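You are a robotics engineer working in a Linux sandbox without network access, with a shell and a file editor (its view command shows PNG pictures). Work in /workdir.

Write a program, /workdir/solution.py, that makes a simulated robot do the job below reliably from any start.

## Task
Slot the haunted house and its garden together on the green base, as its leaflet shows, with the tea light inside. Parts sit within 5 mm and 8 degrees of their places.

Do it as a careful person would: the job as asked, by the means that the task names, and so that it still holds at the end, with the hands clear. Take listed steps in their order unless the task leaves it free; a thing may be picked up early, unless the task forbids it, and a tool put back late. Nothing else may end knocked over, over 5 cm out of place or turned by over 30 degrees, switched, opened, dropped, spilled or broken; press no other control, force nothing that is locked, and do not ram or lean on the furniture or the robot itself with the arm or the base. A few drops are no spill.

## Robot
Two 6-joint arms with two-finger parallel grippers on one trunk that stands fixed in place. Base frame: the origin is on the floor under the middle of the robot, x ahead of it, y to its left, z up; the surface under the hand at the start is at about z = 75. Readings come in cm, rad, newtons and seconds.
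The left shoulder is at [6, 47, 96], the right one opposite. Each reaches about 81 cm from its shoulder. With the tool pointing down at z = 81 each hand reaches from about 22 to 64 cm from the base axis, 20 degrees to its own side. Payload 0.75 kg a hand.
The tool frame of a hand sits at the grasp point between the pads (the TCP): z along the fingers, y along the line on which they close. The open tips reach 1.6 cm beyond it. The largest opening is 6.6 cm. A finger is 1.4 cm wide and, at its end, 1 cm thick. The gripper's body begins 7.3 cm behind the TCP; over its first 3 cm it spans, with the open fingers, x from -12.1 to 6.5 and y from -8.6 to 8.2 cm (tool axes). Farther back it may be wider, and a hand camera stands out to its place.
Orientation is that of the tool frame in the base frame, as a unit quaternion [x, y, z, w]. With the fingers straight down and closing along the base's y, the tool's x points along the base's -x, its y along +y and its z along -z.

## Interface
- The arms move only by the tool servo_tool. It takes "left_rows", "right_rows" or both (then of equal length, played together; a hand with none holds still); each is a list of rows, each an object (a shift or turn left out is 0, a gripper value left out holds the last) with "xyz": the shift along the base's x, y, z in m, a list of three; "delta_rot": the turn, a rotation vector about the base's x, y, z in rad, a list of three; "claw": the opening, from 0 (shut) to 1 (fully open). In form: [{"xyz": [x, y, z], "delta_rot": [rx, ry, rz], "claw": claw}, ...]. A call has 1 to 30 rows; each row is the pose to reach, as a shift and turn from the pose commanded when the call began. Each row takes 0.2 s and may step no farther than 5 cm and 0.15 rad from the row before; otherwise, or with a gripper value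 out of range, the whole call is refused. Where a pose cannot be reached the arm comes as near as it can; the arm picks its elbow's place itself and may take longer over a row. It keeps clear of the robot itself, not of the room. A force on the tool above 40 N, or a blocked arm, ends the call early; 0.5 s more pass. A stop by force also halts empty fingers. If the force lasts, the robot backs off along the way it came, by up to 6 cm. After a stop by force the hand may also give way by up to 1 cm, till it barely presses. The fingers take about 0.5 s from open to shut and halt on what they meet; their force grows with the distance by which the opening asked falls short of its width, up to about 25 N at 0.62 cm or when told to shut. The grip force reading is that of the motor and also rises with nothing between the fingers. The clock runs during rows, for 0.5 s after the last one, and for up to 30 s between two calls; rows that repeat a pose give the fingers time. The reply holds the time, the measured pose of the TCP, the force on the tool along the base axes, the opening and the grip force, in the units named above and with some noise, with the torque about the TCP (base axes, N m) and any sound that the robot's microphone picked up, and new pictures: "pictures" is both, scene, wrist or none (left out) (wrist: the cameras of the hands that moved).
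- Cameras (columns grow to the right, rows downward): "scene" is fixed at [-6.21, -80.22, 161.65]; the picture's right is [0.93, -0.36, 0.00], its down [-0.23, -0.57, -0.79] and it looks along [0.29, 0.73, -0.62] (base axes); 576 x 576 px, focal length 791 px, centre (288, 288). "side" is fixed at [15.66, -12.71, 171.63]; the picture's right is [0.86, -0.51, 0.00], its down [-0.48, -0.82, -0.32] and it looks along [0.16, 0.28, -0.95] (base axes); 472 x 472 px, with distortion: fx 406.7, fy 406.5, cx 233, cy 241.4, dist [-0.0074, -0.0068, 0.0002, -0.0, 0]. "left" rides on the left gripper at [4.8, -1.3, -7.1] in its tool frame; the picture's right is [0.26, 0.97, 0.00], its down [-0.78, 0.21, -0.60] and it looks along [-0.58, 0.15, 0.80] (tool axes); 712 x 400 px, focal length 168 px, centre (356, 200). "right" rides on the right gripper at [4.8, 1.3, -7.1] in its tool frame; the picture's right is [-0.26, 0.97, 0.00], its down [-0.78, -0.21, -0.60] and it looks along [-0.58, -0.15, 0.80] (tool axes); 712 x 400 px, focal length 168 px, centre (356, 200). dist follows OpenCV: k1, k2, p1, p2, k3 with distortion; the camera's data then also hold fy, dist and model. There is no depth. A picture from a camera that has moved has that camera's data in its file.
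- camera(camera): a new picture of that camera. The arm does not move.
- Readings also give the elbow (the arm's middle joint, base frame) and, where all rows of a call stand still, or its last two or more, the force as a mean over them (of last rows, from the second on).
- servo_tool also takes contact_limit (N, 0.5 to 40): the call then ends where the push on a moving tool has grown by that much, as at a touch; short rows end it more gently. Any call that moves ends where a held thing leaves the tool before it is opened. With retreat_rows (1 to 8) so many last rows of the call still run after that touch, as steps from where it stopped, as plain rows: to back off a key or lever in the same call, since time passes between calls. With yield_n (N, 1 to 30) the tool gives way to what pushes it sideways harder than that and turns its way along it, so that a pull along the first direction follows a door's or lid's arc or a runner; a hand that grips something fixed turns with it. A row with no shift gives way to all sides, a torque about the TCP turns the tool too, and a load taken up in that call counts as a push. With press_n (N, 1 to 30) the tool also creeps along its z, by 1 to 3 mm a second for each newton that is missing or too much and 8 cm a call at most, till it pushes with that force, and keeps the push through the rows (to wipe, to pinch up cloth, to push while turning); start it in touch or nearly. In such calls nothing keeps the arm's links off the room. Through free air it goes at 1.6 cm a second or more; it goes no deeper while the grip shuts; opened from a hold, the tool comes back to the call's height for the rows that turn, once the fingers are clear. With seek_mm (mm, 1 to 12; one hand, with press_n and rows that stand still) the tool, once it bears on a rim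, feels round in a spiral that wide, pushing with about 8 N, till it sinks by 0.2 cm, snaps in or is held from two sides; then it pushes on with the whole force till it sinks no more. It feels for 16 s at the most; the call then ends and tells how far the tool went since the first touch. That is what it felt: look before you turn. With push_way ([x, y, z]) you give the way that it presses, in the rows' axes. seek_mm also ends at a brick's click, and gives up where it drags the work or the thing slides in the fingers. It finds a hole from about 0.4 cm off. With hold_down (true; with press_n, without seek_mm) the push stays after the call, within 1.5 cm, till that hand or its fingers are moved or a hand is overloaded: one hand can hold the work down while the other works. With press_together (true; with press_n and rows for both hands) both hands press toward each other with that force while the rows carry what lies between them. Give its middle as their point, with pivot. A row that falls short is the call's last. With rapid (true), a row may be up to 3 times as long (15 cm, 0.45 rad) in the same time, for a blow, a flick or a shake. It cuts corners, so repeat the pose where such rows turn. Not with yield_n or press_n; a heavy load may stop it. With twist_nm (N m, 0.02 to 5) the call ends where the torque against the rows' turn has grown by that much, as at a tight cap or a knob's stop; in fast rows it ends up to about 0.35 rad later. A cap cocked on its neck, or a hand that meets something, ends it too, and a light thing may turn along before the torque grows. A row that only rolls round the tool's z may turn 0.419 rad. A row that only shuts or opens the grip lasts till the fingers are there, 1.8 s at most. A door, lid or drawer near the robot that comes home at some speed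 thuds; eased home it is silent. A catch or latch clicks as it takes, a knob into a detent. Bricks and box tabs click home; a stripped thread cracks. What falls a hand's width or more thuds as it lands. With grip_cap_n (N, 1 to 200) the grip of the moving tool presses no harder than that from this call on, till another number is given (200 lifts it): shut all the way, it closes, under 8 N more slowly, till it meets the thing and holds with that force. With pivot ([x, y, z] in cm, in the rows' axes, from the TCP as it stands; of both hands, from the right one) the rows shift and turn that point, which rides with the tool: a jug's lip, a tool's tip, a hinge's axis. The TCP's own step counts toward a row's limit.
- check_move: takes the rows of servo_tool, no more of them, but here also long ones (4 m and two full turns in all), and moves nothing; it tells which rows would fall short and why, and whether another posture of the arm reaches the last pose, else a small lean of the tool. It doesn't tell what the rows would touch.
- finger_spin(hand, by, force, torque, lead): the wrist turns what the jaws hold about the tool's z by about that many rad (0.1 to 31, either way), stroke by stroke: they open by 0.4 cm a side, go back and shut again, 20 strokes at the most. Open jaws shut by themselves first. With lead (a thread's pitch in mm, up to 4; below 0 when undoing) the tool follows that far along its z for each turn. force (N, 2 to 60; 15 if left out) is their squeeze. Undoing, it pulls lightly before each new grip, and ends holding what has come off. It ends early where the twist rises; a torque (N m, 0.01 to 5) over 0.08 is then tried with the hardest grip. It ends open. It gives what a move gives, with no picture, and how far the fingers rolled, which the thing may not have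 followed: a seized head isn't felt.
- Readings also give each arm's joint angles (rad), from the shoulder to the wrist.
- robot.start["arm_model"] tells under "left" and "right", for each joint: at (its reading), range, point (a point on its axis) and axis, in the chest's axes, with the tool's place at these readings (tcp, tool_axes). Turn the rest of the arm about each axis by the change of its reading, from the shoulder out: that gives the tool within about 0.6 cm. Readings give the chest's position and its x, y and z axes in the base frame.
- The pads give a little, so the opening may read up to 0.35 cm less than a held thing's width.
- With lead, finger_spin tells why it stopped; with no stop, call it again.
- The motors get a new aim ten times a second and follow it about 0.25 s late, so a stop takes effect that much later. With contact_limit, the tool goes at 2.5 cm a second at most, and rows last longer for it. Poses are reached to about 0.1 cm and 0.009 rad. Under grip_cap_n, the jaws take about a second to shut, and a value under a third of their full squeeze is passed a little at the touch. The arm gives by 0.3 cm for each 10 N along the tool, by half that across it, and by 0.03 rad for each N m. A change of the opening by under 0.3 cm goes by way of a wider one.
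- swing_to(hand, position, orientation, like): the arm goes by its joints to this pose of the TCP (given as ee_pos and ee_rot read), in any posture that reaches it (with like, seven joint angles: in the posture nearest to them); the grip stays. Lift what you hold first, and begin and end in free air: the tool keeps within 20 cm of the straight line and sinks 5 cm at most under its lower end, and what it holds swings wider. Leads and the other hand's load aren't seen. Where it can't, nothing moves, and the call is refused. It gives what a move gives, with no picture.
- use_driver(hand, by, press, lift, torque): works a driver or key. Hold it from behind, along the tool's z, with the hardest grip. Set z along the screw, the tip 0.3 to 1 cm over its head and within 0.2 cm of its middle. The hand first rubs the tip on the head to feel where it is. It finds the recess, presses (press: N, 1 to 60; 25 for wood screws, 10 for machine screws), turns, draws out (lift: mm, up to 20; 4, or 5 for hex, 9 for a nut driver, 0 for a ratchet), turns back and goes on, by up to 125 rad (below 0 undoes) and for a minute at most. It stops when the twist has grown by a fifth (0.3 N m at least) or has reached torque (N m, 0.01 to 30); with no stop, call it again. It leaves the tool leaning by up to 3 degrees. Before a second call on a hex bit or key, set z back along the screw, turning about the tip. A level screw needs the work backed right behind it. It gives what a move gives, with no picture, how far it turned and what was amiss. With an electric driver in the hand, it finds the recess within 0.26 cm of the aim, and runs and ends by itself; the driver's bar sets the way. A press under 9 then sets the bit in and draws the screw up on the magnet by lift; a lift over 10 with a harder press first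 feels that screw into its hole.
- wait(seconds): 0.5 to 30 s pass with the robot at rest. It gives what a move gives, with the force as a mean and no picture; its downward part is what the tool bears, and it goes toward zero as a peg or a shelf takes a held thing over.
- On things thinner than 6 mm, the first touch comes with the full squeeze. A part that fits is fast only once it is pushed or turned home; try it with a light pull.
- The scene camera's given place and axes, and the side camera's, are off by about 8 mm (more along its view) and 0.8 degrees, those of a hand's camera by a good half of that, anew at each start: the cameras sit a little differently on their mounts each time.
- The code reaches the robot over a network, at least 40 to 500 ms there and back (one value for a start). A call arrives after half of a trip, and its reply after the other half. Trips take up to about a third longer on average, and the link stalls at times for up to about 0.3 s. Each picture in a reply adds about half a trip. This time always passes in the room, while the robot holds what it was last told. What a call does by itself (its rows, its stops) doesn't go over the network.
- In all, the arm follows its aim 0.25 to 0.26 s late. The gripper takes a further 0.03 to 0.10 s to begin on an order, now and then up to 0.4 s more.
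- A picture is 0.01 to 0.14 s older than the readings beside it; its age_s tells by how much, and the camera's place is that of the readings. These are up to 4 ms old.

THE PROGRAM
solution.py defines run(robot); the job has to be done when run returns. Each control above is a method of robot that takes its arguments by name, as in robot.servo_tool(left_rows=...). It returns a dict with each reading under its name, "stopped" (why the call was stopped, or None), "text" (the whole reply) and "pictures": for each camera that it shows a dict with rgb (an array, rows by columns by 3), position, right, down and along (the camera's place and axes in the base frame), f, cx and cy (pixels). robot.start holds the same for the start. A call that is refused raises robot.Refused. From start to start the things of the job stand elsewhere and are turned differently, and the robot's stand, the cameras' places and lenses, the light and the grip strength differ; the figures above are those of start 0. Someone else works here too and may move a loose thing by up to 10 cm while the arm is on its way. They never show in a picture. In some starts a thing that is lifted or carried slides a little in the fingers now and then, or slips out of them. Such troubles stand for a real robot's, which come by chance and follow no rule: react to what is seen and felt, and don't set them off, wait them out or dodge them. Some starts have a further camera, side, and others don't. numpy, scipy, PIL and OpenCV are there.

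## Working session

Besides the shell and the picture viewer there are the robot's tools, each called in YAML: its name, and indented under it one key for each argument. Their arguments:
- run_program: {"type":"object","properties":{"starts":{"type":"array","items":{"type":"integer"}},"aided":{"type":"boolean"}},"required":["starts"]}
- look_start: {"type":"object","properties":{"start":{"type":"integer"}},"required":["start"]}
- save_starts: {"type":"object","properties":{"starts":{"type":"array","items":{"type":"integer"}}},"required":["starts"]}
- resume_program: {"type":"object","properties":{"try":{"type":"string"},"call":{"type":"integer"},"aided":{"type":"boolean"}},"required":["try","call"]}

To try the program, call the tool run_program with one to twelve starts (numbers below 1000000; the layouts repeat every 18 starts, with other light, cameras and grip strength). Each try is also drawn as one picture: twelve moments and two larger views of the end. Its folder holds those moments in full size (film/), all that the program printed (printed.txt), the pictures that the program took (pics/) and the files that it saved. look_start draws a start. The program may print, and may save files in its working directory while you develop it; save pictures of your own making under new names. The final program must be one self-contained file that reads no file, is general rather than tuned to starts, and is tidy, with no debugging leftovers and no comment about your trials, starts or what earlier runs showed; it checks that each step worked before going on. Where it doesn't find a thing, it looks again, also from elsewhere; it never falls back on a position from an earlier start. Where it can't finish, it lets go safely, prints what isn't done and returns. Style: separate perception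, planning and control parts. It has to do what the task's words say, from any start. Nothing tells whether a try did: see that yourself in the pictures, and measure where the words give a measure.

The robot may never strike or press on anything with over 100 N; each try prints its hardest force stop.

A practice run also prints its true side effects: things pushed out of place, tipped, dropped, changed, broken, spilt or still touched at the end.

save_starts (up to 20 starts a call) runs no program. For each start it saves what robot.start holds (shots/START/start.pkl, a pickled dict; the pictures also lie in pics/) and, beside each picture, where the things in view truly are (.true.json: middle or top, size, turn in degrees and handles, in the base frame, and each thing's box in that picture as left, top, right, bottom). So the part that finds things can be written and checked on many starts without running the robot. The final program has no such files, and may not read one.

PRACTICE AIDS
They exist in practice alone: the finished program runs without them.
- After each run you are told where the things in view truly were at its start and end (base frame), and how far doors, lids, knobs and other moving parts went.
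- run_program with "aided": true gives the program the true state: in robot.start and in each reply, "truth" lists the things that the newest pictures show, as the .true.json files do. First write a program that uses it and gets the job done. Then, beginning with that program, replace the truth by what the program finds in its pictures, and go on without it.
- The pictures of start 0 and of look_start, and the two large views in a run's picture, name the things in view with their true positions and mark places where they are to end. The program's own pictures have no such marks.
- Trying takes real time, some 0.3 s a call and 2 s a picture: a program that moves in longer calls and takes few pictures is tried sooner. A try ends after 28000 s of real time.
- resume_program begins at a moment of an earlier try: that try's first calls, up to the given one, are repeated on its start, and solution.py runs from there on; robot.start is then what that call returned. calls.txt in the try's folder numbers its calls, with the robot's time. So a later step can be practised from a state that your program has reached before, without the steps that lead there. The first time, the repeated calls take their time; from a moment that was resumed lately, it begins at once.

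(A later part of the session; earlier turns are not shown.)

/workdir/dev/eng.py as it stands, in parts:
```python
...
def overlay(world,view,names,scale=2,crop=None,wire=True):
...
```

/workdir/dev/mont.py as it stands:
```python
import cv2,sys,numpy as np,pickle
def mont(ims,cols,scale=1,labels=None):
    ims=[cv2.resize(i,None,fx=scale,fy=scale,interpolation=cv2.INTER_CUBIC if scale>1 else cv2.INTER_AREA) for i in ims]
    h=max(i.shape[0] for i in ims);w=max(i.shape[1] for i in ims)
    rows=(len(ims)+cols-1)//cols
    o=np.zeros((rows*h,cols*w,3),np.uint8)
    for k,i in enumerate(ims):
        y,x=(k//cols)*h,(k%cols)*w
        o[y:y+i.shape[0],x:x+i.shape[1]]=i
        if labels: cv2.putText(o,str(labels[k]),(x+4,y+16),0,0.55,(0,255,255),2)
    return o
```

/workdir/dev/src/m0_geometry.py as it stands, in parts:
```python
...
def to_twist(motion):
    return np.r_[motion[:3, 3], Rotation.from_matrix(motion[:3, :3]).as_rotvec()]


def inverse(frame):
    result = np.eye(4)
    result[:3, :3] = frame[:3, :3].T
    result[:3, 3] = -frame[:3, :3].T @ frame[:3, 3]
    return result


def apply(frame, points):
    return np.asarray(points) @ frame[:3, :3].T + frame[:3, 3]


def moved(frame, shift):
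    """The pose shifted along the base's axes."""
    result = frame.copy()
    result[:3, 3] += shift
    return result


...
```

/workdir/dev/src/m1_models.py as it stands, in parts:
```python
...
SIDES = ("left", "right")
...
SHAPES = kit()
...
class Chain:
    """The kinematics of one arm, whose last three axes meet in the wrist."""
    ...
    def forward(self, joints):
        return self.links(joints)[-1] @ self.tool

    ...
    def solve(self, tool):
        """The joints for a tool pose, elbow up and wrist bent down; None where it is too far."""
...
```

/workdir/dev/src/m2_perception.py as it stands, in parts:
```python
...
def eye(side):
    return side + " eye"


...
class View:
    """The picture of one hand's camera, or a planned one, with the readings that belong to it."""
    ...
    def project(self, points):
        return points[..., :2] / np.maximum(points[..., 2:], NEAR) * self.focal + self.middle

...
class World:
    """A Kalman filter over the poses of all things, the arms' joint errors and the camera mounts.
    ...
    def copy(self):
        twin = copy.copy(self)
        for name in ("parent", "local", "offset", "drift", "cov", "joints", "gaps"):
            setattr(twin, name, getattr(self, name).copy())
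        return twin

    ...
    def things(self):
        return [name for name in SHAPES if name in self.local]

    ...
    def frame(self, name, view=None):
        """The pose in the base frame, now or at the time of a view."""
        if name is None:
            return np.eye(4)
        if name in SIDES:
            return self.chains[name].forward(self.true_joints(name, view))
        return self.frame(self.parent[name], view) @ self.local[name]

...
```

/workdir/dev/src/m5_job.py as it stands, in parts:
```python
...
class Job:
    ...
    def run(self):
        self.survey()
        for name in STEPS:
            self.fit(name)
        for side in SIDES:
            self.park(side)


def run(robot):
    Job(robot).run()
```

View /workdir/runs/010_start6/film.png

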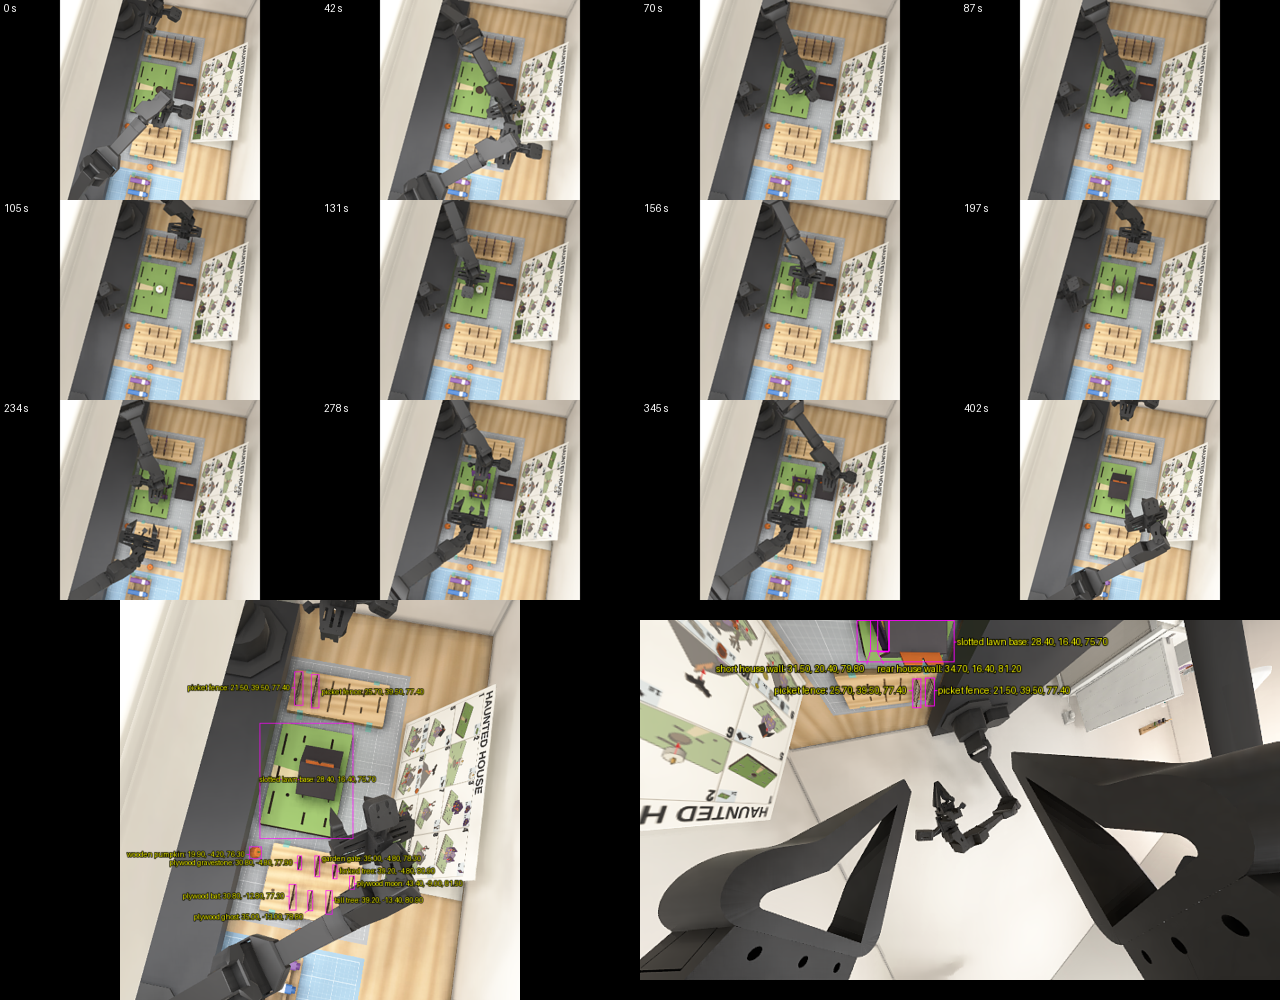

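```bash
cd /workdir; cut -c1-230 runs/010_start6/printed.txt | sed -n 151,175p; cat > dev/j1.py <<'EOF'
import sys;sys.path.insert(0,'dev')
from eng import *
model=pickle.load(open('runs/006_start6/log.pkl','rb'))[0]['arm_model']
def series(run,side):
    log=pickle.load(open(f'runs/{run}/log.pkl','rb'));ch=Chain(model[side],np.array([0,0,96.]))
    st=pickle.load(open(f"shots/{int(run.split('start')[1])%18}/start.pkl",'rb'))
    c=np.array(st[side+'_joint angles'])[Chain.JOINTS];out=[];q0=c.copy()
    for r in log:
        q=np.array(r[side+'_joint angles'])[Chain.JOINTS];rows=r['args'].get(side+'_rows');cs=[]
        if rows:
            T0=ch.forward(c)
            for row in rows:
                T=moved(T0,100*np.array(row['xyz']));T[:3,:3]=Rotation.from_rotvec(row.get('delta_rot',[0,0,0])).as_matrix()@T0[:3,:3]
                cs.append(ch.solve(T))
            if r['stopped']: cs=[c+q-q0]
            out.append((r['n'],r['time_s'],c,np.array(cs),q0,q,bool(r['stopped'])));c=cs[-1]
        q0=q
    return out
if __name__=='__main__':
    np.set_printoptions(precision=1,suppress=True,linewidth=220,formatter={'float':lambda x:'%6.1f'%x})
    for n,t,c,cs,q0,q,stop in series(sys.argv[1],sys.argv[2]):
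        if int(sys.argv[3])<=n<=int(sys.argv[4]): print('%3d'%n,'%2d'%len(cs),'dc',1000*(cs[-1]-c),'dq',1000*(q-q0),'e',1000*(cs[-1]-q),'STOP'*stop)
EOF
python3 dev/j1.py 010_start6 left 8 210
```

```text
[212 314s] take second side wall left lean 2 pinch [0.  0.  4.7] at [31.6  19.78 77.18] tilt 2
[214 317s]    look l: base (280, 0.74) F (125, 0.43)  second side wall in base [3.15 3.87 0.21] [-1.09 -0.44 89.71]
[216 320s]   settle -> True [0.05 0.1  0.18] 0.3
[218 322s]    look l: base (258, 0.78) F (157, 0.36)  second side wall in base [3.14 3.87 0.21] [-1.08 -0.43 89.73]
second side wall: it is not where it was
[219 324s] search ('second side wall', array([31.53, 20.05, 80.04]))
[221 327s]    look l: base (281, 0.68)
[223 332s]    look l: base (396, 0.76)
[223 332s]   search -> [31.49 20.26 76.6 ] [  1.04   0.94 -90.38]
[223 332s] ===== roof
[223 332s] take roof left lean 0 pinch [0.   0.   0.74] at [43.85 20.03 79.98] tilt 0
[225 337s]    look l: base (248, 0.82) F (250, 0.82)  roof in base [15.34  3.92  3.49] [  0.26  -0.25 -90.55]
[226 339s]   settle -> True [0.16 0.07 0.39] 0.5
[228 341s]    look l: base (230, 0.79) F (258, 0.81)  roof in base [15.35  3.92  3.49] [  0.25  -0.22 -90.54]
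[231 344s]   settle -> True [ 0.06 -0.02 -0.01] 0.1
[232 345s]   grip -> 0.00 gap 0.21 force 24.8
[235 348s]    look l: base (231, 0.82) F (201, 0.87)  roof in base [15.35  4.08  7.82] [  0.04   0.41 -90.55] tip [ 0.01 -0.04  0.77]
[235 348s] put roof left base True [ 3.   0.  10.4]
[238 360s]    TEXT right hand out of reach, approached as far as the arm can: row 6 (row 6: the arm is stretched; short by 0.3 cm and 0.052 rad)
[239 361s]    look r: base (40, 0.82) F (61, 0.83) | l: base (211, 0.77) F (196, 0.85)  roof in base [ 3.   -0.22 15.36] [  0.29   0.18 -90.01] tip [ 0.01 -0.04  0.75]
[243 366s]   settle -> False [ 0.01  0.11 -0.09] 0.3
[244 367s]    look r: base (38, 0.58) F (60, 0.81) | l: base (252, 0.78) F (195, 0.85)  roof in base [ 3.   -0.14 12.68] [ -0.07  -0.3  -89.81] tip [ 0.01 -0.04  0.75]
[248 371s]   settle -> False [-0.    0.16  0.03] 0.3
[249 371s]    look r: base (39, 0.66) F (63, 0.81) | l: base (243, 0.81) F (198, 0.85)  roof in base [ 3.06 -0.29 12.54] [  0.08  -0.55 -90.41] tip [ 0.01 -0.04  0.75]
[253 375s]   settle -> False [-0.22  0.13 -0.11] 0.8
  8  1 dc [   0.1   -0.2    0.4   -0.0   -0.0    0.1] dq [   2.0    2.0   -3.0    0.0    0.0    0.0] e [   4.8   -2.5  -30.0   -6.6   14.5   -4.7] 
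  9  2 dc [  10.6    7.5   32.2  -19.6  -33.8   19.2] dq [   5.0   12.0    2.0  -12.0  -19.0    0.0] e [  10.4   -7.0    0.2  -14.2   -0.3   14.4] 
 10  7 dc [   5.6   48.5   36.0   -7.7  -86.5    5.2] dq [   5.0   49.0   36.0  -10.0  -93.0   10.0] e [  11.0   -7.5    0.2  -11.8    6.2    9.6] 
 11  1 dc [   0.1   -0.2    0.3   -0.0   -0.0    0.1] dq [   0.0    0.0    0.0    0.0    0.0    0.0] e [  11.0   -7.7    0.5  -11.8    6.2    9.7] 
 12  1 dc [ -13.1    7.3  -23.1    9.8   13.7  -20.9] dq [  -2.0    3.0    0.0    7.0    7.0  -16.0] e [  -0.0   -3.3  -22.6   -9.0   12.8    4.9] 
 13  1 dc [   0.1    4.4  -10.2  -10.0    1.4   23.1] dq [  -1.0    5.0  -15.0  -11.0    9.0   14.0] e [   1.1   -4.0  -17.8   -8.0    5.2   14.0] 
 14  1 dc [  11.0   -0.1   17.7   13.8  -13.0  -18.8] dq [   5.0    2.0    0.0   12.0   -9.0   -7.0] e [   7.0   -6.1   -0.1   -6.2    1.2    2.2] 
 15  1 dc [ -15.1  -22.7    4.8  -11.0    6.8   16.1] dq [  -7.0    0.0    1.0   -3.0   11.0    4.0] e [  -1.0  -28.8    3.7  -14.2   -3.1   14.3] 
 16  2 dc [   0.1   -0.2    0.3   -0.0   -0.0    0.1] dq [  -2.0   -5.0   13.0   -4.0   -2.0    3.0] e [   1.1  -23.9   -9.0  -10.2   -1.1   11.4] 
 17  4 dc [   0.1  -26.2  -17.8   -0.0   31.3    0.1] dq [   0.0   -9.0  -23.0    0.0   30.0    2.0] e [   1.1  -41.1   -3.8  -10.2    0.2    9.5] 
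 18  4 dc [   0.1  -43.9  -18.6    0.0   62.9    0.1] dq [   0.0  -47.0  -11.0   -1.0   57.0    0.0] e [   1.2  -38.0  -11.4   -9.2    6.1    9.6] 
 19  1 dc [   0.1   -0.2    0.4   -0.0   -0.0    0.1] dq [   0.0   -2.0    0.0    0.0    0.0    0.0] e [   1.3  -36.1  -11.0   -9.2    6.1    9.7] 
 20  7 dc [  76.4 -481.6  892.9   20.6 -363.8  360.1] dq [  70.0 -495.0  878.0   14.0 -361.0  360.0] e [   7.8  -22.7    3.9   -2.6    3.3    9.8] 
 22  1 dc [   0.1   -0.0    0.1    0.0    0.1    0.1] dq [   0.0    0.0    0.0    0.0    0.0    0.0] e [   5.9  -18.8   -2.0   -0.6    5.4    8.9] 
 23  5 dc [ -21.5  101.3    7.8    9.1  -66.6   34.3] dq [ -14.0   77.0    8.0   10.0  -68.0   28.0] e [  -1.6    5.5   -2.3   -1.5    6.8   15.2] 
 24  1 dc [  14.7    2.2    0.0   -7.5    7.1    6.6] dq [   3.0    5.0    0.0   -3.0   11.0    7.0] e [  10.1    2.7   -2.3   -6.0    2.8   14.8] 
 25  1 dc [   0.1  -24.9    0.0    8.2  -14.7    0.1] dq [   2.0    0.0    0.0    3.0   -9.0    4.0] e [   8.2  -22.2   -2.2   -0.8   -2.8   10.9] 
 26  1 dc [ -10.4   -2.9    0.1   -7.6    0.1  -18.3] dq [  -5.0   -3.0    0.0   -5.0   -5.0  -14.0] e [   2.8  -22.0   -2.1   -3.4    2.3    6.6] 
 27  1 dc [   0.1   -0.0    0.1    0.0    0.1    0.1] dq [  -2.0   -2.0    2.0   -2.0   -4.0    0.0] e [   4.9  -20.1   -4.0   -1.4    6.4    6.7] 
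 28  1 dc [  13.8   -1.6    6.2   12.9   -4.1   46.0] dq [   7.0   -4.0    2.0   13.0   -3.0   33.0] e [  11.7  -17.7    0.1   -1.5    5.3   19.7] 
 29  1 dc [ -15.2   24.4    4.3  -13.2   -1.2  -14.8] dq [  -7.0    6.0    2.0   -9.0    0.0    0.0] e [   3.6    0.7    2.4   -5.7    4.2    4.8] 
 30  1 dc [  13.9  -25.7    2.1    8.6   -1.0   -0.7] dq [   5.0    0.0    0.0    3.0    1.0    0.0] e [  12.5  -25.0    4.5   -0.1    2.2    4.1] 
 31  1 dc [ -13.2   -3.7    2.3   -7.2   -2.1   -0.8] dq [  -3.0   -6.0    3.0   -1.0   -7.0   -9.0] e [   2.3  -22.7    3.8   -6.3    7.1   12.3] 
 32  1 dc [   0.1   -0.0    0.1    0.0    0.1    0.1] dq [   0.0    0.0    0.0   -2.0    0.0    0.0] e [   2.4  -22.8    3.8   -4.3    7.2   12.4] 
 33  1 dc [  -0.0   25.9  -17.6   13.3   12.5   44.0] dq [   0.0    6.0   -7.0    7.0   16.0   46.0] e [   2.3   -2.9   -6.7    1.9    3.8   10.4] 
 34  1 dc [   0.2  -24.2   15.3   -0.2  -14.0  -29.4] dq [   0.0   -4.0    0.0    5.0  -14.0  -20.0] e [   2.5  -23.0    8.6   -3.3    3.8    1.0] 
 35  1 dc [   0.1   24.0    2.4  -11.4   10.6   18.2] dq [   0.0    7.0    2.0  -14.0    5.0    2.0] e [   2.6   -6.0    9.0   -0.7    9.4   17.2] 
 36  1 dc [   0.1  -27.2    0.0   15.1    0.2    2.4] dq [  -2.0   -7.0    3.0   12.0    2.0    5.0] e [   4.7  -26.3    6.0    2.4    7.6   14.6] 
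 37  1 dc [   0.1   -0.0    0.0    0.0    0.1    0.1] dq [   0.0    0.0    0.0    0.0    0.0    0.0] e [   4.8  -26.3    6.1    2.4    7.7   14.7] 
 38  1 dc [  -3.0   25.6  -19.9    1.6    7.1   19.4] dq [  -2.0    2.0   -3.0    4.0    4.0   16.0] e [   3.8   -2.7  -10.8   -0.0   10.8   18.1] 
 39  1 dc [  11.1    1.6   -4.0   -9.0    1.3    3.6] dq [   2.0    3.0   -5.0   -7.0    1.0   10.0] e [  12.9   -4.1   -9.8   -2.0   11.1   11.7] 
 40  1 dc [   0.1   -0.0    0.0    0.0    0.1    0.1] dq [   0.0    2.0    0.0    0.0    0.0    0.0] e [  13.0   -6.2   -9.8   -2.0   11.2   11.8] 
 41  4 dc [   0.2   17.1   22.0   10.5  -35.5  -14.7] dq [   0.0   11.0    3.0    9.0  -22.0  -12.0] e [  13.2   -0.1    9.2   -0.5   -2.3    9.1] 
 42  2 dc [   0.1    8.9    6.3  -11.0  -11.3   25.0] dq [   2.0    1.0   12.0   -9.0  -19.0   18.0] e [  11.3    7.9    3.5   -2.4    5.3   16.1] 
 43  1 dc [  -0.0    2.0   -5.0    2.0    3.0    0.0] dq [   0.0    2.0   -5.0    2.0    3.0    0.0] e [  11.3    7.9    3.5   -2.4    5.3   16.1] STOP
 44  1 dc [   0.1   -0.0    0.0    0.0    0.1    0.1] dq [  -2.0    0.0   -5.0    1.0   16.0   -2.0] e [  13.4    7.8    8.5   -3.4  -10.5   18.2] 
 45  1 dc [   0.1  -26.0    0.3   -0.1    4.3    0.2] dq [   0.0   -2.0    0.0    2.0    1.0    0.0] e [  13.5  -16.1    8.8   -5.5   -7.2   18.4] 
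 46  2 dc [   0.1   -0.0    0.0    0.0    0.1    0.1] dq [   0.0   -3.0    0.0    5.0   -5.0    0.0] e [  13.6  -13.2    8.8  -10.5   -2.1   18.5] 
 47  7 dc [   0.1 -126.6  -35.6   -6.4  162.6    3.7] dq [   0.0 -122.0  -37.0   -8.0  168.0   -5.0] e [  13.7  -17.7   10.2   -8.9   -7.4   27.2] 
 48  1 dc [   0.1   -0.0    0.0    0.0    0.1    0.1] dq [   0.0    0.0    0.0    0.0    2.0    0.0] e [  13.8  -17.8   10.3   -8.9   -9.3   27.3] 
 49  9 dc [-636.7 -350.7  265.6  -36.3   24.1 -1524.3] dq [-634.0 -332.0  222.0  -13.0   57.0 -1527.0] e [  11.0  -36.5   53.9  -32.2  -42.2   30.0] 
 50  1 dc [   0.1   -0.3    0.4   -0.0    0.1    0.1] dq [   0.0    0.0    2.0    0.0    0.0   -2.0] e [  11.1  -36.8   52.3  -32.2  -42.1   32.0] 
 51  4 dc [  17.1   59.2   41.9   -1.9  -83.7   24.0] dq [  13.0   39.0   34.0   -3.0  -68.0   14.0] e [  15.1  -16.6   60.2  -31.0  -57.8   42.1] 
 52  5 dc [ -18.7   54.7   45.4    6.5 -105.0  -18.2] dq [ -13.0   52.0   44.0    9.0  -99.0  -16.0] e [   9.5  -13.9   61.6  -33.6  -63.8   39.8] 
 53  1 dc [   0.1   -0.3    0.4   -0.0    0.0    0.1] dq [   0.0    0.0    4.0    0.0   -6.0    0.0] e [   9.5  -14.2   58.0  -33.6  -57.7   39.9] 
 54  1 dc [  14.5    1.7  -17.4  -12.5    6.7   22.5] dq [   6.0    5.0   -4.0   -7.0    4.0    9.0] e [  18.1  -17.5   44.6  -39.1  -55.1   53.4] 
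 55  1 dc [ -14.1  -25.7   -0.6    7.5   -8.1  -15.3] dq [  -9.0   -5.0   -5.0    3.0   -5.0   -2.0] e [  13.0  -38.2   49.0  -34.6  -58.2   40.1] 
 56  1 dc [  17.6   24.6   17.3   -8.4    6.9   14.5] dq [   9.0    0.0    9.0   -7.0    0.0    4.0] e [  21.6  -13.6   57.3  -36.0  -51.3   50.6] 
 57  1 dc [ -14.1    1.6  -17.5   11.7    1.8  -17.6] dq [  -4.0    3.0   -2.0   11.0    5.0  -13.0] e [  11.5  -15.0   41.8  -35.3  -54.4   45.9] 
 58  2 dc [   0.1   -0.3    0.4   -0.0    0.0    0.1] dq [  -2.0    0.0   -5.0    1.0    2.0   -1.0] e [  13.6  -15.3   47.2  -36.3  -56.4   47.0] 
 59  4 dc [   0.1  -57.4  -19.4    0.9   55.1   -1.3] dq [  -1.0  -38.0  -16.0    0.0   50.0    0.0] e [  14.6  -34.7   43.9  -35.4  -51.3   45.7] 
 60  3 dc [   0.1  -39.9  -28.3    0.9   68.9   13.3] dq [   0.0  -35.0  -33.0    0.0   67.0   10.0] e [  14.7  -39.6   48.6  -34.4  -49.5   49.0] 
 61  1 dc [   0.1   -0.3    0.4   -0.0    0.1    0.1] dq [   0.0    0.0   -2.0    0.0    1.0    0.0] e [  14.8  -39.9   51.0  -34.5  -50.4   49.1] 
 62 14 dc [ 735.2  161.6 -186.3   -6.3   64.6  700.1] dq [ 719.0  129.0 -178.0  -10.0   42.0  698.0] e [  31.0   -7.4   42.7  -30.7  -27.8   51.2] 
 64  1 dc [   0.1   -0.2    0.3   -0.0    0.1    0.1] dq [   0.0    2.0    0.0    0.0    0.0    0.0] e [  31.1   -9.5   42.9  -30.7  -27.7   51.3] 
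 65  4 dc [ -20.4   48.6   21.4   14.1  -60.6   17.1] dq [ -18.0   45.0   21.0   12.0  -61.0   16.0] e [  28.7   -5.9   43.3  -28.7  -27.3   52.4] 
 66  1 dc [  20.7    2.5    0.4  -10.8    6.2  -26.2] dq [  16.0    9.0    0.0  -10.0   14.0  -23.0] e [  33.5  -12.4   43.7  -29.5  -35.1   49.2] 
 67  1 dc [ -18.2  -29.2    0.2   11.6  -17.4   24.1] dq [ -11.0   -7.0   -4.0    8.0   -7.0    9.0] e [  26.3  -34.7   47.8  -25.9  -45.4   64.3] 
 68  1 dc [  15.6    0.0    4.6   -8.8   -5.7    1.8] dq [   6.0   -3.0    0.0   -5.0   -9.0   10.0] e [  35.8  -31.6   52.5  -29.7  -42.2   56.1] 
 69  1 dc [   0.1   -0.2    0.3   -0.0    0.1    0.1] dq [   0.0    0.0    0.0    0.0    0.0    0.0] e [  36.0  -31.8   52.7  -29.7  -42.1   56.2] 
 70  1 dc [ -13.4   26.8    4.2    8.1    8.5  -24.3] dq [ -13.0    5.0    0.0    7.0    4.0  -24.0] e [  35.6   -9.9   56.9  -28.6  -37.6   55.9] 
 71  1 dc [  22.3    0.3    3.4  -12.0    0.6   28.8] dq [  14.0    0.0    7.0   -7.0    2.0   16.0] e [  43.9   -9.6   53.4  -33.7  -38.9   68.7] 
 72  1 dc [ -14.5   -0.8  -15.6    6.9   -5.4  -15.6] dq [  -5.0    0.0    2.0    0.0   -7.0   -7.0] e [  34.4  -10.4   35.8  -26.8  -37.3   60.1] 
 73  1 dc [  13.0    0.0   -5.4    1.5   10.9   19.2] dq [   4.0    0.0   -5.0    2.0    5.0   10.0] e [  43.5  -10.4   35.4  -27.2  -31.3   69.3] 
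 74  1 dc [   0.1   -0.2    0.2   -0.0    0.1    0.1] dq [   0.0    0.0   -2.0    0.0    0.0    0.0] e [  43.6  -10.6   37.7  -27.2  -31.3   69.4] 
 75  5 dc [ -12.8   20.9   30.0   -0.6  -44.9  -18.7] dq [  -4.0   16.0   11.0    2.0  -26.0   -7.0] e [  34.7   -5.7   56.7  -29.9  -50.2   57.7] 
 76  3 dc [  12.5   11.4    9.6   -4.5  -23.2   15.7] dq [   0.0    7.0   12.0   -2.0  -25.0    4.0] e [  47.2   -1.3   54.3  -32.4  -48.3   69.4] 
 77  2 dc [   1.8   11.7    2.5    5.8  -10.9  -16.5] dq [   2.0   -2.0    0.0   -4.0   -2.0   -4.0] e [  47.0   12.4   56.9  -22.6  -57.2   56.9] 
 78  1 dc [   0.1   -0.2    0.3   -0.0    0.1    0.1] dq [   0.0    0.0    0.0    0.0   -1.0    0.0] e [  47.1   12.3   57.1  -22.6  -56.2   57.0] 
 79  1 dc [   0.1  -26.1  -13.9   -0.5   10.7    0.3] dq [   0.0    0.0    0.0    2.0    0.0    0.0] e [  47.2  -13.8   43.2  -25.1  -45.4   57.2] 
 80  2 dc [   0.1   -0.2    0.3   -0.0    0.1    0.1] dq [   7.0    0.0    0.0    5.0   -7.0    0.0] e [  40.4  -14.0   43.5  -30.1  -38.4   57.4] 
 81  5 dc [   0.0  -86.8  -68.4   -3.5  155.9   13.1] dq [   0.0  -70.0  -59.0   -1.0  145.0    5.0] e [  40.4  -30.8   34.1  -32.6  -27.5   65.5] 
 82  1 dc [   0.1   -0.2    0.2   -0.0    0.1    0.1] dq [   0.0   -2.0    0.0    0.0    0.0    0.0] e [  40.5  -29.0   34.4  -32.6  -27.4   65.6] 
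 83 10 dc [-766.1  -33.1   33.9  -15.8    9.1 -755.2] dq [-735.0  -12.0  -11.0  -11.0   45.0 -722.0] e [   9.4  -50.0   79.3  -37.4  -63.3   32.4] 
 84  1 dc [   0.0   -0.3    0.4   -0.0    0.0    0.1] dq [   0.0    0.0    0.0    0.0    0.0    0.0] e [   9.4  -50.4   79.7  -37.4  -63.3   32.4] 
 85  4 dc [  -2.6   41.6   57.1    7.0  -99.9   -0.2] dq [  -3.0   21.0   40.0    5.0  -86.0   -7.0] e [   9.8  -29.7   96.8  -35.3  -77.2   39.2] 
 86  1 dc [   0.0  -25.5   17.5   -9.7   -6.4   19.0] dq [   0.0   -4.0   21.0   -3.0  -17.0   10.0] e [   9.9  -51.3   93.3  -42.0  -66.6   48.3] 
 87  5 dc [   0.1   75.4   32.8   -1.5  -79.3  -16.9] dq [   0.0   48.0   42.0   -4.0  -72.0  -10.0] e [   9.9  -23.9   84.1  -39.5  -73.9   41.4] 
 88  1 dc [   0.0   -0.3    0.4   -0.0    0.0    0.1] dq [   0.0    0.0    2.0    0.0    0.0    0.0] e [  10.0  -24.1   82.5  -39.5  -73.9   41.5] 
 89  1 dc [  14.7    4.0  -23.5    7.2   -3.7   20.2] dq [   8.0    5.0   -9.0    6.0   -8.0   14.0] e [  16.7  -25.1   68.0  -38.3  -69.6   47.7] 
 90  1 dc [ -16.1   -0.4   -1.5  -11.8    8.7  -22.3] dq [  -7.0    2.0   -7.0   -7.0    8.0  -11.0] e [   7.5  -27.5   73.5  -43.1  -68.9   36.4] 
 91  1 dc [  13.7  -22.8   17.8    8.1   -8.7   17.3] dq [   2.0   -2.0    0.0    3.0   -3.0    0.0] e [  19.2  -48.3   91.3  -38.0  -74.6   53.7] 
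 92  1 dc [   0.0   -0.1    5.2   -7.9   -1.2    3.2] dq [   0.0   -5.0    9.0   -2.0   -7.0    2.0] e [  19.2  -43.4   87.5  -43.8  -68.8   54.9] 
 93  2 dc [   0.0   -0.3    0.4   -0.0    0.0    0.1] dq [   0.0   -2.0    3.0   -1.0   -4.0    0.0] e [  19.3  -41.7   84.9  -42.9  -64.8   55.0] 
 94  4 dc [   0.0  -31.8  -31.4    1.0   55.9   -1.5] dq [   2.0  -21.0  -24.0   -2.0   58.0    4.0] e [  17.3  -52.6   77.5  -39.8  -66.9   49.4] 
 95  4 dc [   0.0  -52.9  -41.9    1.4   95.2   -2.4] dq [   2.0  -52.0  -39.0    0.0   87.0    3.0] e [  15.3  -53.4   74.7  -38.4  -58.7   44.1] 
 96  1 dc [   0.0   -0.3    0.4   -0.0    0.0    0.1] dq [   0.0    0.0    0.0    0.0    2.0    0.0] e [  15.4  -53.7   75.1  -38.4  -60.7   44.1] 
 97 13 dc [ 624.5  167.0 -221.2   19.3   93.6  609.8] dq [ 605.0  139.0 -225.0    5.0   79.0  604.0] e [  34.9  -25.7   78.9  -24.1  -46.0   49.9] 
< truncated lines 114-122 >
... 0.0   -7.0   11.0] e [  25.5  -46.6   59.1  -24.1  -43.8   56.1] 
108  1 dc [  -2.6   -0.4    0.6    2.6    6.3  -23.5] dq [  -7.0    0.0    0.0    6.0    0.0  -18.0] e [  29.9  -46.9   59.7  -27.6  -37.6   50.6] 
109  1 dc [   0.1   -0.2    0.3   -0.0    0.0    0.1] dq [   0.0   -2.0    0.0    1.0    0.0    0.0] e [  30.0  -45.1   60.0  -28.6  -37.5   50.7] 
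110  1 dc [  14.6   24.7   14.2   -9.3   -0.3   22.7] dq [   6.0    0.0    0.0   -8.0    2.0    9.0] e [  38.6  -20.4   74.3  -29.9  -39.8   64.4] 
111  1 dc [ -14.2    1.5    2.3   10.6   -5.4   -0.5] dq [   0.0    3.0    2.0    3.0    0.0    3.0] e [  24.4  -21.9   74.6  -22.3  -45.1   60.9] 
112  1 dc [  -2.6  -24.3    0.5    0.4   -1.3  -16.8] dq [  -7.0   -3.0    2.0    7.0   -5.0   -5.0] e [  28.9  -43.2   73.0  -28.8  -41.4   49.1] 
113  1 dc [   0.1   -0.2    0.3   -0.0    0.0    0.1] dq [  -2.0    0.0    1.0    0.0    0.0    0.0] e [  31.0  -43.4   72.3  -28.8  -41.4   49.3] 
114  5 dc [  16.1   43.5   15.6  -10.1  -34.4   -0.9] dq [   7.0   17.0   14.0  -10.0  -32.0    0.0] e [  40.0  -16.9   73.9  -28.9  -43.8   48.4] 
115  2 dc [ -13.8    9.3    4.4   12.9  -12.6   -3.2] dq [  -4.0    4.0    4.0    8.0  -10.0   -7.0] e [  30.2  -11.6   74.3  -24.1  -46.4   52.2] 
116  2 dc [  12.9   10.5    2.7   -7.8   -9.6   18.8] dq [  -1.0    0.0    0.0   -1.0   -2.0    0.0] e [  44.1   -1.1   77.0  -30.9  -54.0   71.1] 
117  1 dc [   0.1   -0.2    0.3   -0.0    0.0    0.1] dq [   0.0    0.0    0.0    0.0   -2.0    0.0] e [  44.2   -1.3   77.3  -30.9  -52.0   71.2] 
118  1 dc [   0.1  -26.1  -13.7   -0.5   10.5    0.2] dq [   3.0   -2.0    0.0    0.0    0.0    4.0] e [  41.3  -25.3   63.6  -31.3  -41.5   67.4] 
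119  2 dc [   0.1   -0.2    0.3   -0.0    0.0    0.1] dq [   0.0    0.0    0.0   -4.0   -1.0    3.0] e [  41.5  -25.5   63.9  -27.3  -40.4   64.5] 
120  5 dc [   0.1  -77.6  -68.0    1.3  146.0   -1.6] dq [   2.0  -54.0  -68.0    0.0  141.0    0.0] e [  39.5  -49.1   63.9  -26.0  -35.4   62.9] 
121  1 dc [   0.1   -0.2    0.3   -0.0    0.1    0.1] dq [   0.0    0.0    0.0    0.0    2.0    0.0] e [  39.6  -49.3   64.2  -26.0  -37.4   63.1] 
122  9 dc [-570.8 -314.2  603.5  -19.6 -303.0 -556.3] dq [-552.0 -323.0  577.0   -2.0 -274.0 -551.0] e [  20.8  -40.5   90.8  -43.6  -66.4   57.8] 
123  1 dc [   0.1   -0.3    0.4   -0.0    0.1    0.1] dq [   0.0    0.0    2.0    0.0    0.0    0.0] e [  20.9  -40.8   89.1  -43.6  -66.3   57.8] 
124  5 dc [  17.2  100.0   40.2   -9.0 -116.3   34.9] dq [   9.0   70.0   44.0   -1.0 -110.0   12.0] e [  29.1  -10.8   85.3  -51.6  -72.6   80.7] 
125  5 dc [ -15.3   77.0   18.1   -9.5  -97.8    8.6] dq [  -5.0   70.0   23.0   -9.0  -94.0   19.0] e [  18.8   -3.8   80.3  -52.1  -76.4   70.3] 
126  1 dc [   0.1   -0.2    0.4   -0.0    0.0    0.1] dq [   0.0    0.0    0.0    0.0    0.0    0.0] e [  18.9   -4.0   80.7  -52.1  -76.4   70.4] 
127  1 dc [  13.7    0.8  -16.6   10.5   -0.2  -27.9] dq [   1.0    5.0   -2.0   14.0   -2.0  -28.0] e [  31.7   -8.3   66.1  -55.6  -74.6   70.5] 
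128  1 dc [   1.0  -26.5   -2.3  -16.2    7.8   27.4] dq [   2.0   -7.0   -4.0   -7.0   -4.0    7.0] e [  30.6  -27.8   67.8  -64.8  -62.8   90.9] 
129  1 dc [ -11.5   27.8   14.5   -2.5    4.8    5.6] dq [  -2.0    5.0    0.0   -5.0    9.0   12.0] e [  21.1   -5.0   82.3  -62.3  -67.0   84.4] 
130  2 dc [   0.1   -0.2    0.4   -0.0    0.0    0.1] dq [   0.0    2.0    0.0    0.0   -2.0    0.0] e [  21.2   -7.3   82.6  -62.3  -65.0   84.5] 
131  4 dc [   0.0  -72.5  -25.1    2.7   62.9   -3.4] dq [  -1.0  -42.0  -21.0   -6.0   67.0    7.0] e [  22.2  -37.8   78.5  -53.6  -69.1   74.1] 
132  3 dc [   0.1  -56.6  -19.6    9.9   76.4  -18.5] dq [   0.0  -52.0  -15.0    0.0   63.0    0.0] e [  22.3  -42.4   73.9  -43.6  -55.7   55.6] 
133  1 dc [   0.1   -0.3    0.4   -0.0    0.1    0.1] dq [   0.0   -2.0   -2.0    0.0    3.0    0.0] e [  22.4  -40.6   76.2  -43.7  -58.7   55.7] 
135 19 dc [ 701.2  258.0 -641.8   12.5  398.4 -904.5] dq [ 681.0  270.0 -682.0   -3.0  431.0 -900.0] e [  41.6  -52.7  118.5  -28.1  -91.3   51.2] 
137  1 dc [  -0.1   -0.4    0.5   -0.0   -0.0   -0.1] dq [   0.0    0.0    2.0    0.0    0.0    0.0] e [  41.5  -55.0  114.0  -28.1  -89.3   51.1] 
138  4 dc [ -27.0   22.4   66.1   12.2 -108.0  -18.5] dq [ -23.0   23.0   54.0   14.0  -97.0  -23.0] e [  37.4  -55.6  126.1  -29.9 -100.2   55.6] 
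139  1 dc [  19.6  -24.3   11.4   -0.9   -7.4   18.4] dq [   7.0    0.0   12.0    0.0  -11.0    5.0] e [  50.1  -79.9  125.4  -30.8  -96.6   69.1] 
140  1 dc [  -0.1   -0.3    0.5   -0.0   -0.0   -0.1] dq [   0.0    0.0    2.0    0.0    0.0    0.0] e [  50.0  -80.2  123.9  -30.8  -96.7   69.0] 
141  5 dc [  -0.4   40.5   17.5    0.3  -37.5  -19.6] dq [   4.0   12.0   18.0    2.0  -31.0  -16.0] e [  45.6  -51.7  123.5  -32.6 -103.2   65.4] 
142  5 dc [ -15.8   21.1   12.6   -6.9  -33.2   25.0] dq [ -11.0   21.0   10.0   -4.0  -35.0   11.0] e [  40.8  -51.6  126.1  -35.5 -101.4   79.4] 
143  5 dc [  18.4   19.2   15.6    7.7  -31.1    1.2] dq [   9.0   10.0   26.0    5.0  -37.0   10.0] e [  50.3  -42.3  115.6  -32.8  -95.5   70.5] 
144  5 dc [ -13.6   26.9    3.2   -9.3  -25.9  -24.3] dq [   0.0   27.0    4.0   -7.0  -22.0  -17.0] e [  36.7  -42.4  114.8  -35.0  -99.4   63.2] 
145  5 dc [  -1.8   23.1    9.9    9.4  -36.9   21.5] dq [  -3.0   24.0    7.0    6.0  -30.0    5.0] e [  37.9  -43.4  117.7  -31.6 -106.4   79.8] 
146  5 dc [  12.2   21.8   12.6   -9.6  -39.2    4.1] dq [   1.0   11.0   15.0   -2.0  -39.0    7.0] e [  49.1  -32.6  115.3  -39.2 -106.6   76.9] 
147  3 dc [  -0.2   15.6    0.8    0.2   -9.1  -19.3] dq [   0.0    0.0    0.0   -2.0   -3.0   -9.0] e [  48.9  -16.9  116.1  -37.1 -112.7   66.6] 
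148  3 dc [  -0.1   16.0    0.1    5.6   -5.1   17.6] dq [   0.0    0.0    0.0   -2.0   -2.0    4.0] e [  48.8   -1.0  116.2  -29.5 -115.8   80.2] 
149  1 dc [  -0.1   -0.3    0.5   -0.0   -0.1   -0.1] dq [   0.0    0.0    0.0    2.0    0.0    0.0] e [  48.7   -1.2  116.7  -31.5 -115.9   80.1] 
150  1 dc [  -0.0  -26.4    0.6   -0.3   10.3   -0.0] dq [   0.0    0.0    0.0    0.0    2.0    0.0] e [  48.7  -27.7  117.3  -31.8 -107.6   80.1] 
151  2 dc [  -0.1   -0.3    0.5   -0.0   -0.1   -0.1] dq [   4.0    8.0    4.0    4.0   -4.0    3.0] e [  44.6  -36.0  113.8  -35.8 -103.7   77.0] 
152  7 dc [  -0.3 -109.5  -72.8    3.1  169.8   -5.5] dq [   0.0  -71.0  -65.0    0.0  159.0    0.0] e [  44.3  -74.5  106.0  -32.7  -92.9   71.5] 
153  1 dc [  -0.1   -0.3    0.5   -0.0   -0.0   -0.1] dq [   0.0   -2.0   -1.0    0.0    2.0    0.0] e [  44.2  -72.8  107.5  -32.7  -94.9   71.4] 
154 18 dc [-664.3 -464.0  706.5   -6.2 -216.4  919.9] dq [-637.0 -504.0  717.0    1.0 -253.0  938.0] e [  17.0  -32.8   96.9  -39.9  -58.3   53.2] 
155  1 dc [   0.1   -0.3    0.3   -0.0    0.1    0.1] dq [   0.0    1.0    0.0    0.0   -2.0    0.0] e [  17.1  -34.1   97.3  -39.9  -56.2   53.3] 
156  5 dc [  26.6   87.1   36.0   -8.1 -103.4   17.4] dq [  16.0   65.0   42.0    0.0  -91.0   -2.0] e [  27.6  -12.1   91.3  -47.9  -68.6   72.7] 
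157  1 dc [ -14.3   17.1  -19.8   -5.2   -6.8   12.7] dq [  -4.0   21.0   -6.0   -1.0   -7.0   12.0] e [  17.3  -15.9   77.4  -52.1  -68.4   73.4] 
158  4 dc [  13.7   81.7   36.9   -9.5 -110.2    9.0] dq [   4.0   68.0   23.0   -4.0  -96.0    5.0] e [  27.0   -2.2   91.4  -57.6  -82.6   77.4] 
159  1 dc [   0.1   -0.2    0.3   -0.0    0.1    0.1] dq [   0.0    3.0    0.0    0.0   -1.0    0.0] e [  27.1   -5.4   91.7  -57.6  -81.6   77.5] 
160  1 dc [ -14.7    5.7  -13.3   -0.7   -7.6  -17.5] dq [  -7.0   11.0   -2.0   -2.0   -9.0  -14.0] e [  19.4  -10.7   80.4  -56.4  -80.2   74.0] 
161  1 dc [  16.0  -28.3   13.0    8.5    9.0   23.9] dq [   5.0  -11.0   -1.0    6.0    2.0   16.0] e [  30.4  -28.1   94.3  -53.8  -73.2   81.9] 
162  1 dc [ -12.4   30.2    2.7  -11.1   -2.7  -18.6] dq [   0.0    9.0    1.0   -4.0    3.0  -16.0] e [  18.0   -6.9   96.1  -60.9  -78.9   79.3] 
163  1 dc [  -1.1  -26.8    1.1    0.6   -5.8   23.7] dq [  -2.0   -3.0    2.0    0.0  -10.0   14.0] e [  18.8  -30.7   95.2  -60.3  -74.7   89.0] 
164  2 dc [   0.1   -0.2    0.3   -0.0    0.1    0.1] dq [   0.0    0.0    0.0    0.0    7.0    0.0] e [  18.9  -30.9   95.5  -60.3  -81.6   89.1] 
165  4 dc [   0.1  -57.2  -26.2    3.7   76.9   -4.2] dq [  -3.0  -53.0  -19.0   -2.0   64.0    2.0] e [  22.0  -35.1   88.3  -54.7  -68.7   82.9] 
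166  2 dc [   0.1  -65.0  -22.6    3.1   88.0   -3.8] dq [   0.0  -57.0  -24.0   -3.0   84.0    2.0] e [  22.1  -43.1   89.6  -48.6  -64.7   77.0] 
167  1 dc [   0.1   -0.3    0.3   -0.0    0.1    0.1] dq [   0.0    0.0    0.0    0.0    2.0    0.0] e [  22.2  -43.4   90.0  -48.6  -66.6   77.1] 
168 14 dc [ 498.4  203.4 -553.1   62.4  366.8 2017.5] dq [ 495.0  209.0 -557.0  -12.0  347.0 2070.0] e [  25.6  -49.0   93.9   25.8  -46.8   24.7] 
170  1 dc [   0.0    0.1   -0.1    0.0    0.2    0.0] dq [   0.0    0.0    0.0    0.0    0.0    0.0] e [  25.6  -48.9   95.8   25.9  -46.6   24.7] 
171  1 dc [ -34.0    2.1   -1.8   36.7   21.6  -62.3] dq [ -21.0    2.0   -2.0   31.0   19.0  -44.0] e [  12.6  -48.8   96.0   31.6  -44.1    6.3] 
172  4 dc [   0.1   34.0   49.3    7.3  -73.6   -5.6] dq [  -3.0   28.0   35.0    5.0  -62.0   -3.0] e [  15.7  -42.8  110.4   33.9  -55.7    3.8] 
173  1 dc [  14.2    3.7    1.6    1.5   -4.4    0.6] dq [   5.0    2.0    4.0    7.0   -6.0   -6.0] e [  24.9  -41.2  108.0   28.4  -54.1   10.3] 
174  1 dc [ -14.3    0.4  -14.4  -12.1    6.9   19.1] dq [  -5.0    5.0    0.0   -8.0    0.0    9.0] e [  15.5  -45.8   93.6   24.3  -47.3   20.4] 
175  1 dc [  14.3  -26.4   -3.0    8.6    3.6  -16.8] dq [   3.0   -9.0   -2.0    7.0    2.0   -9.0] e [  26.8  -63.1   92.6   25.9  -45.7   12.6] 
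176  1 dc [   0.0    0.0   -0.1   -0.0    0.2    0.0] dq [   0.0    0.0    0.0    1.0    0.0   -1.0] e [  26.9  -63.1   92.5   24.9  -45.5   13.6] 
177  1 dc [  -0.1   28.7   14.6  -11.7  -10.4   20.2] dq [   0.0    7.0    2.0  -15.0   -9.0   17.0] e [  26.8  -41.4  105.1   28.2  -46.9   16.8] 
178  1 dc [   0.2  -24.6  -13.4   15.4   12.7  -24.5] dq [   2.0   -2.0    0.0   19.0   13.0  -19.0] e [  24.9  -63.9   91.7   24.6  -47.2   11.3] 
179  1 dc [ -11.5   -0.4   -0.5  -16.0  -13.1   21.8] dq [  -2.0   -5.0   -2.0  -19.0   -6.0   16.0] e [  15.4  -59.4   93.2   27.6  -54.3   17.1] 
180  1 dc [   0.1   28.8   13.1   15.9   -2.9  -22.1] dq [  -1.0    7.0   12.0   15.0  -12.0  -16.0] e [  16.5  -37.6   94.2   28.6  -45.3   11.0] 
181  1 dc [   0.0    0.0   -0.1    0.0    0.2    0.0] dq [   0.0    0.0    0.0    0.0   -2.0    0.0] e [  16.6  -37.6   94.2   28.6  -43.1   11.0] 
182  1 dc [  -0.1  -25.6  -26.3  -11.2   21.8   21.2] dq [   0.0   -9.0   -5.0   -8.0   13.0   17.0] e [  16.5  -54.2   72.8   25.4  -34.3   15.3] 
183  1 dc [   0.1   30.5   -8.2    9.9    0.9  -24.7] dq [   0.0    9.0  -12.0    8.0    8.0  -17.0] e [  16.6  -32.7   76.7   27.3  -41.4    7.6] 
184  1 dc [   0.0  -24.4   15.7  -10.7  -10.3   20.5] dq [   0.0    0.0    0.0   -8.0  -10.0   12.0] e [  16.6  -57.1   92.4   24.6  -41.6   16.0] 
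185  1 dc [   0.1   -1.4    3.1    9.8    9.8  -19.4] dq [   0.0   -3.0    1.0    8.0    7.0   -7.0] e [  16.7  -55.5   94.5   26.4  -38.8    3.6] 
186  1 dc [   0.0    0.0   -0.1    0.0    0.2    0.0] dq [   0.0    0.0    0.0    0.0    0.0    0.0] e [  16.8  -55.5   94.5   26.4  -38.7    3.7] 
187  1 dc [  11.9   24.2    4.6  -12.2  -10.3   17.7] dq [   7.0    0.0   13.0  -14.0  -12.0    5.0] e [  21.6  -31.3   86.1   28.2  -37.0   16.4] 
188  1 dc [ -17.4    0.5  -20.7   14.1   14.1  -16.6] dq [  -7.0    8.0  -14.0   16.0   15.0   -7.0] e [  11.3  -38.9   79.4   26.4  -37.9    6.8] 
189  1 dc [  13.2  -29.5   17.4  -14.4  -10.4   20.0] dq [   5.0   -5.0    0.0  -14.0   -5.0   13.0] e [  19.4  -63.4   96.7   26.0  -43.3   13.8] 
190  1 dc [ -15.2   -1.8    5.5   12.3   -1.2  -22.7] dq [  -4.0   -5.0    5.0    7.0   -3.0   -7.0] e [   8.2  -60.1   97.2   31.3  -41.5   -1.8] 
191  1 dc [   0.0    0.0   -0.1    0.0    0.2    0.0] dq [  -1.0    0.0    0.0    2.0    0.0   -4.0] e [   9.3  -60.1   97.1   29.3  -41.3    2.2] 
192  1 dc [  13.8   26.0    3.3  -11.2   -1.5   19.0] dq [   3.0   -2.0   14.0   -7.0   -9.0    9.0] e [  20.1  -32.0   86.4   25.1  -33.8   12.2] 
193  1 dc [ -12.3    4.4  -23.3    8.0   14.3  -19.0] dq [  -3.0    4.0   -5.0    5.0   12.0   -7.0] e [  10.8  -31.6   68.1   28.1  -31.5    0.2] 
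194  1 dc [  13.9    0.8   -6.1   -9.3   -8.7   16.9] dq [   1.0    3.0  -11.0   -7.0   -5.0    0.0] e [  23.7  -33.9   73.0   25.8  -35.2   17.2] 
195  1 dc [   1.4  -24.4   17.4   10.5    8.0    2.3] dq [   2.0   -7.0    2.0    5.0    9.0    7.0] e [  23.0  -51.3   88.4   31.3  -36.2   12.5] 
196  1 dc [   0.0    0.0   -0.1    0.0    0.2    0.0] dq [   2.0    0.0    0.0    2.0    0.0    0.0] e [  21.1  -51.2   88.4   29.3  -36.0   12.5] 
197  1 dc [ -12.6   27.2    3.9   -8.4  -14.2  -18.4] dq [  -7.0    9.0    0.0   -2.0  -13.0  -14.0] e [  15.5  -33.1   92.3   22.9  -37.2    8.1] 
198  1 dc [  17.0  -27.9    3.1    0.2   11.6   25.1] dq [   9.0   -2.0    0.0   -1.0   16.0    9.0] e [  23.5  -58.9   95.4   24.1  -41.6   24.2] 
199  1 dc [ -15.6   -3.3    3.9    6.6  -16.1   -0.2] dq [  -7.0   -5.0    3.0    3.0  -14.0    5.0] e [  14.9  -57.2   96.3   27.7  -43.7   19.0] 
200  1 dc [  15.1   25.5    0.4   -8.5    7.8  -16.5] dq [  14.0    3.0    7.0   -3.0    5.0   -5.0] e [  16.0  -34.6   89.7   22.2  -40.9    7.5] 
201  5 dc [ -23.0   22.5   15.2    7.9  -52.0   -2.7] dq [ -13.0   26.0    2.0    3.0  -43.0    1.0] e [   6.0  -38.2  102.9   27.1  -50.0    3.8] 
202  5 dc [  13.5   15.1   26.1   -6.7  -35.2   -0.8] dq [   7.0    6.0   37.0   -9.0  -40.0    6.0] e [  12.5  -29.1   92.0   29.4  -45.2   -3.0] 
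203  5 dc [ -16.7   30.2    5.3   15.2  -32.4  -10.0] dq [  -5.0   29.0    5.0   11.0  -34.0   -4.0] e [   0.9  -27.8   92.3   33.7  -43.7   -9.0] 
204  5 dc [   0.1   24.8   13.0   -8.0  -34.7   -5.0] dq [  -5.0   21.0   14.0   -5.0  -35.0   -5.0] e [   6.0  -24.1   91.4   30.7  -43.4   -9.1] 
205  5 dc [  17.1   27.0   10.3    9.7  -34.3   -0.6] dq [   7.0   23.0   12.0    7.0  -33.0   -4.0] e [  16.0  -20.1   89.7   33.4  -44.7   -5.7] 
206  5 dc [ -13.2   27.7    9.0   -9.2  -36.0   14.8] dq [  -2.0   24.0   11.0   -9.0  -35.0   11.0] e [   4.9  -16.4   87.7   33.1  -45.7   -1.9] 
207  1 dc [  -3.0    2.0    0.0   12.0   -3.0  -18.0] dq [  -3.0    2.0    0.0   12.0   -3.0  -18.0] e [   4.9  -16.4   87.7   33.1  -45.7   -1.9] STOP
208  1 dc [   0.0    0.0   -0.1    0.0    0.2    0.0] dq [   0.0    0.0   -2.0    0.0    7.0    0.0] e [   4.9  -16.3   89.6   33.1  -52.5   -1.8] 
209  1 dc [   0.0  -27.0  -14.1   -0.4   11.8    0.5] dq [   0.0   -7.0  -12.0   -2.0   14.0    0.0] e [   4.9  -36.3   87.5   34.7  -54.7   -1.3] 
210  2 dc [   0.0    0.0   -0.1    0.0    0.2    0.0] dq [   0.0   -3.0   -4.0    0.0    0.0    0.0] e [   5.0  -33.3   91.4   34.7  -54.6   -1.3] 
```

```bash
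cd /workdir; cat > dev/lk.py <<'EOF'
import sys;sys.path.insert(0,'dev')
import eng
from eng import *
model=pickle.load(open('/workdir/runs/006_start6/log.pkl','rb'))[0]['arm_model']
CH={a:Chain(model[a],np.array([0,0,96.])) for a in SIDES}
def rundir(r): return glob.glob(f'/workdir/runs/{int(r):03d}_*')[0]
def looks(r,want=None):
    with open(rundir(r)+'/looks.pkl','rb') as f:
        while True:
            try: L=pickle.load(f)
            except EOFError: return
            if want is None or L['n'] in want: yield L
def world_of(snap):
    w=World.__new__(World);w.__dict__.update({k:copy.copy(v) for k,v in snap.items()});w.chains=CH;return w
def views_of(L,w):
    g=dict(w.gain);out=[]
    for s,png in L['views']:
        v=View(w,s);v.rgb=cv2.imdecode(png,1).astype(np.float32)*g.get(s,np.float32(1));out.append(v)
    return out
def rel(T): return f"{T[:3,3]} {np.degrees(to_twist(T)[3:])}"
def crop_at(w,v,name,hw=110,hh=75):
    c=v.project(apply(inverse(w.frame(eye(v.side),v))@w.frame(name,v),SHAPES[name].centre))
    x=int(np.clip(c[0],hw,712-hw));y=int(np.clip(c[1],hh,400-hh));return (x-hw,y-hh,x+hw,y+hh)
if __name__=='__main__':
    # lk.py run n,n,n cols mode(full|crop|raw|both) [scale]
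    ims=[];lab=[];mode=sys.argv[4];sc=int(sys.argv[5]) if len(sys.argv)>5 else (1 if mode=='full' else 3)
    want=sys.argv[2].split(',')
    for L in looks(sys.argv[1],[int(x.rstrip('lr')) for x in want]):
        w=world_of(L['after'])
        for v in views_of(L,w):
            if not (str(L['n']) in want or f"{L['n']}{v.side[0]}" in want): continue
            f=L['focus'] if L['focus'] in w.local else 'base'
            c=None if mode=='full' else crop_at(w,v,f,330//sc,225//sc)
            if mode in('raw','both'): ims.append(overlay(w,v,[],sc,c));lab.append(f"{L['n']}{v.side[0]}")
            if mode!='raw': ims.append(overlay(w,v,w.things()+[v.side],sc,c));lab.append(f"{L['n']}{v.side[0]}")
    cv2.imwrite('/workdir/dev/a.png',mont(ims,int(sys.argv[3]),1,lab))
EOF
python3 dev/lk.py 10 40,74,140,212 2 full
```

```text
(no output)
```

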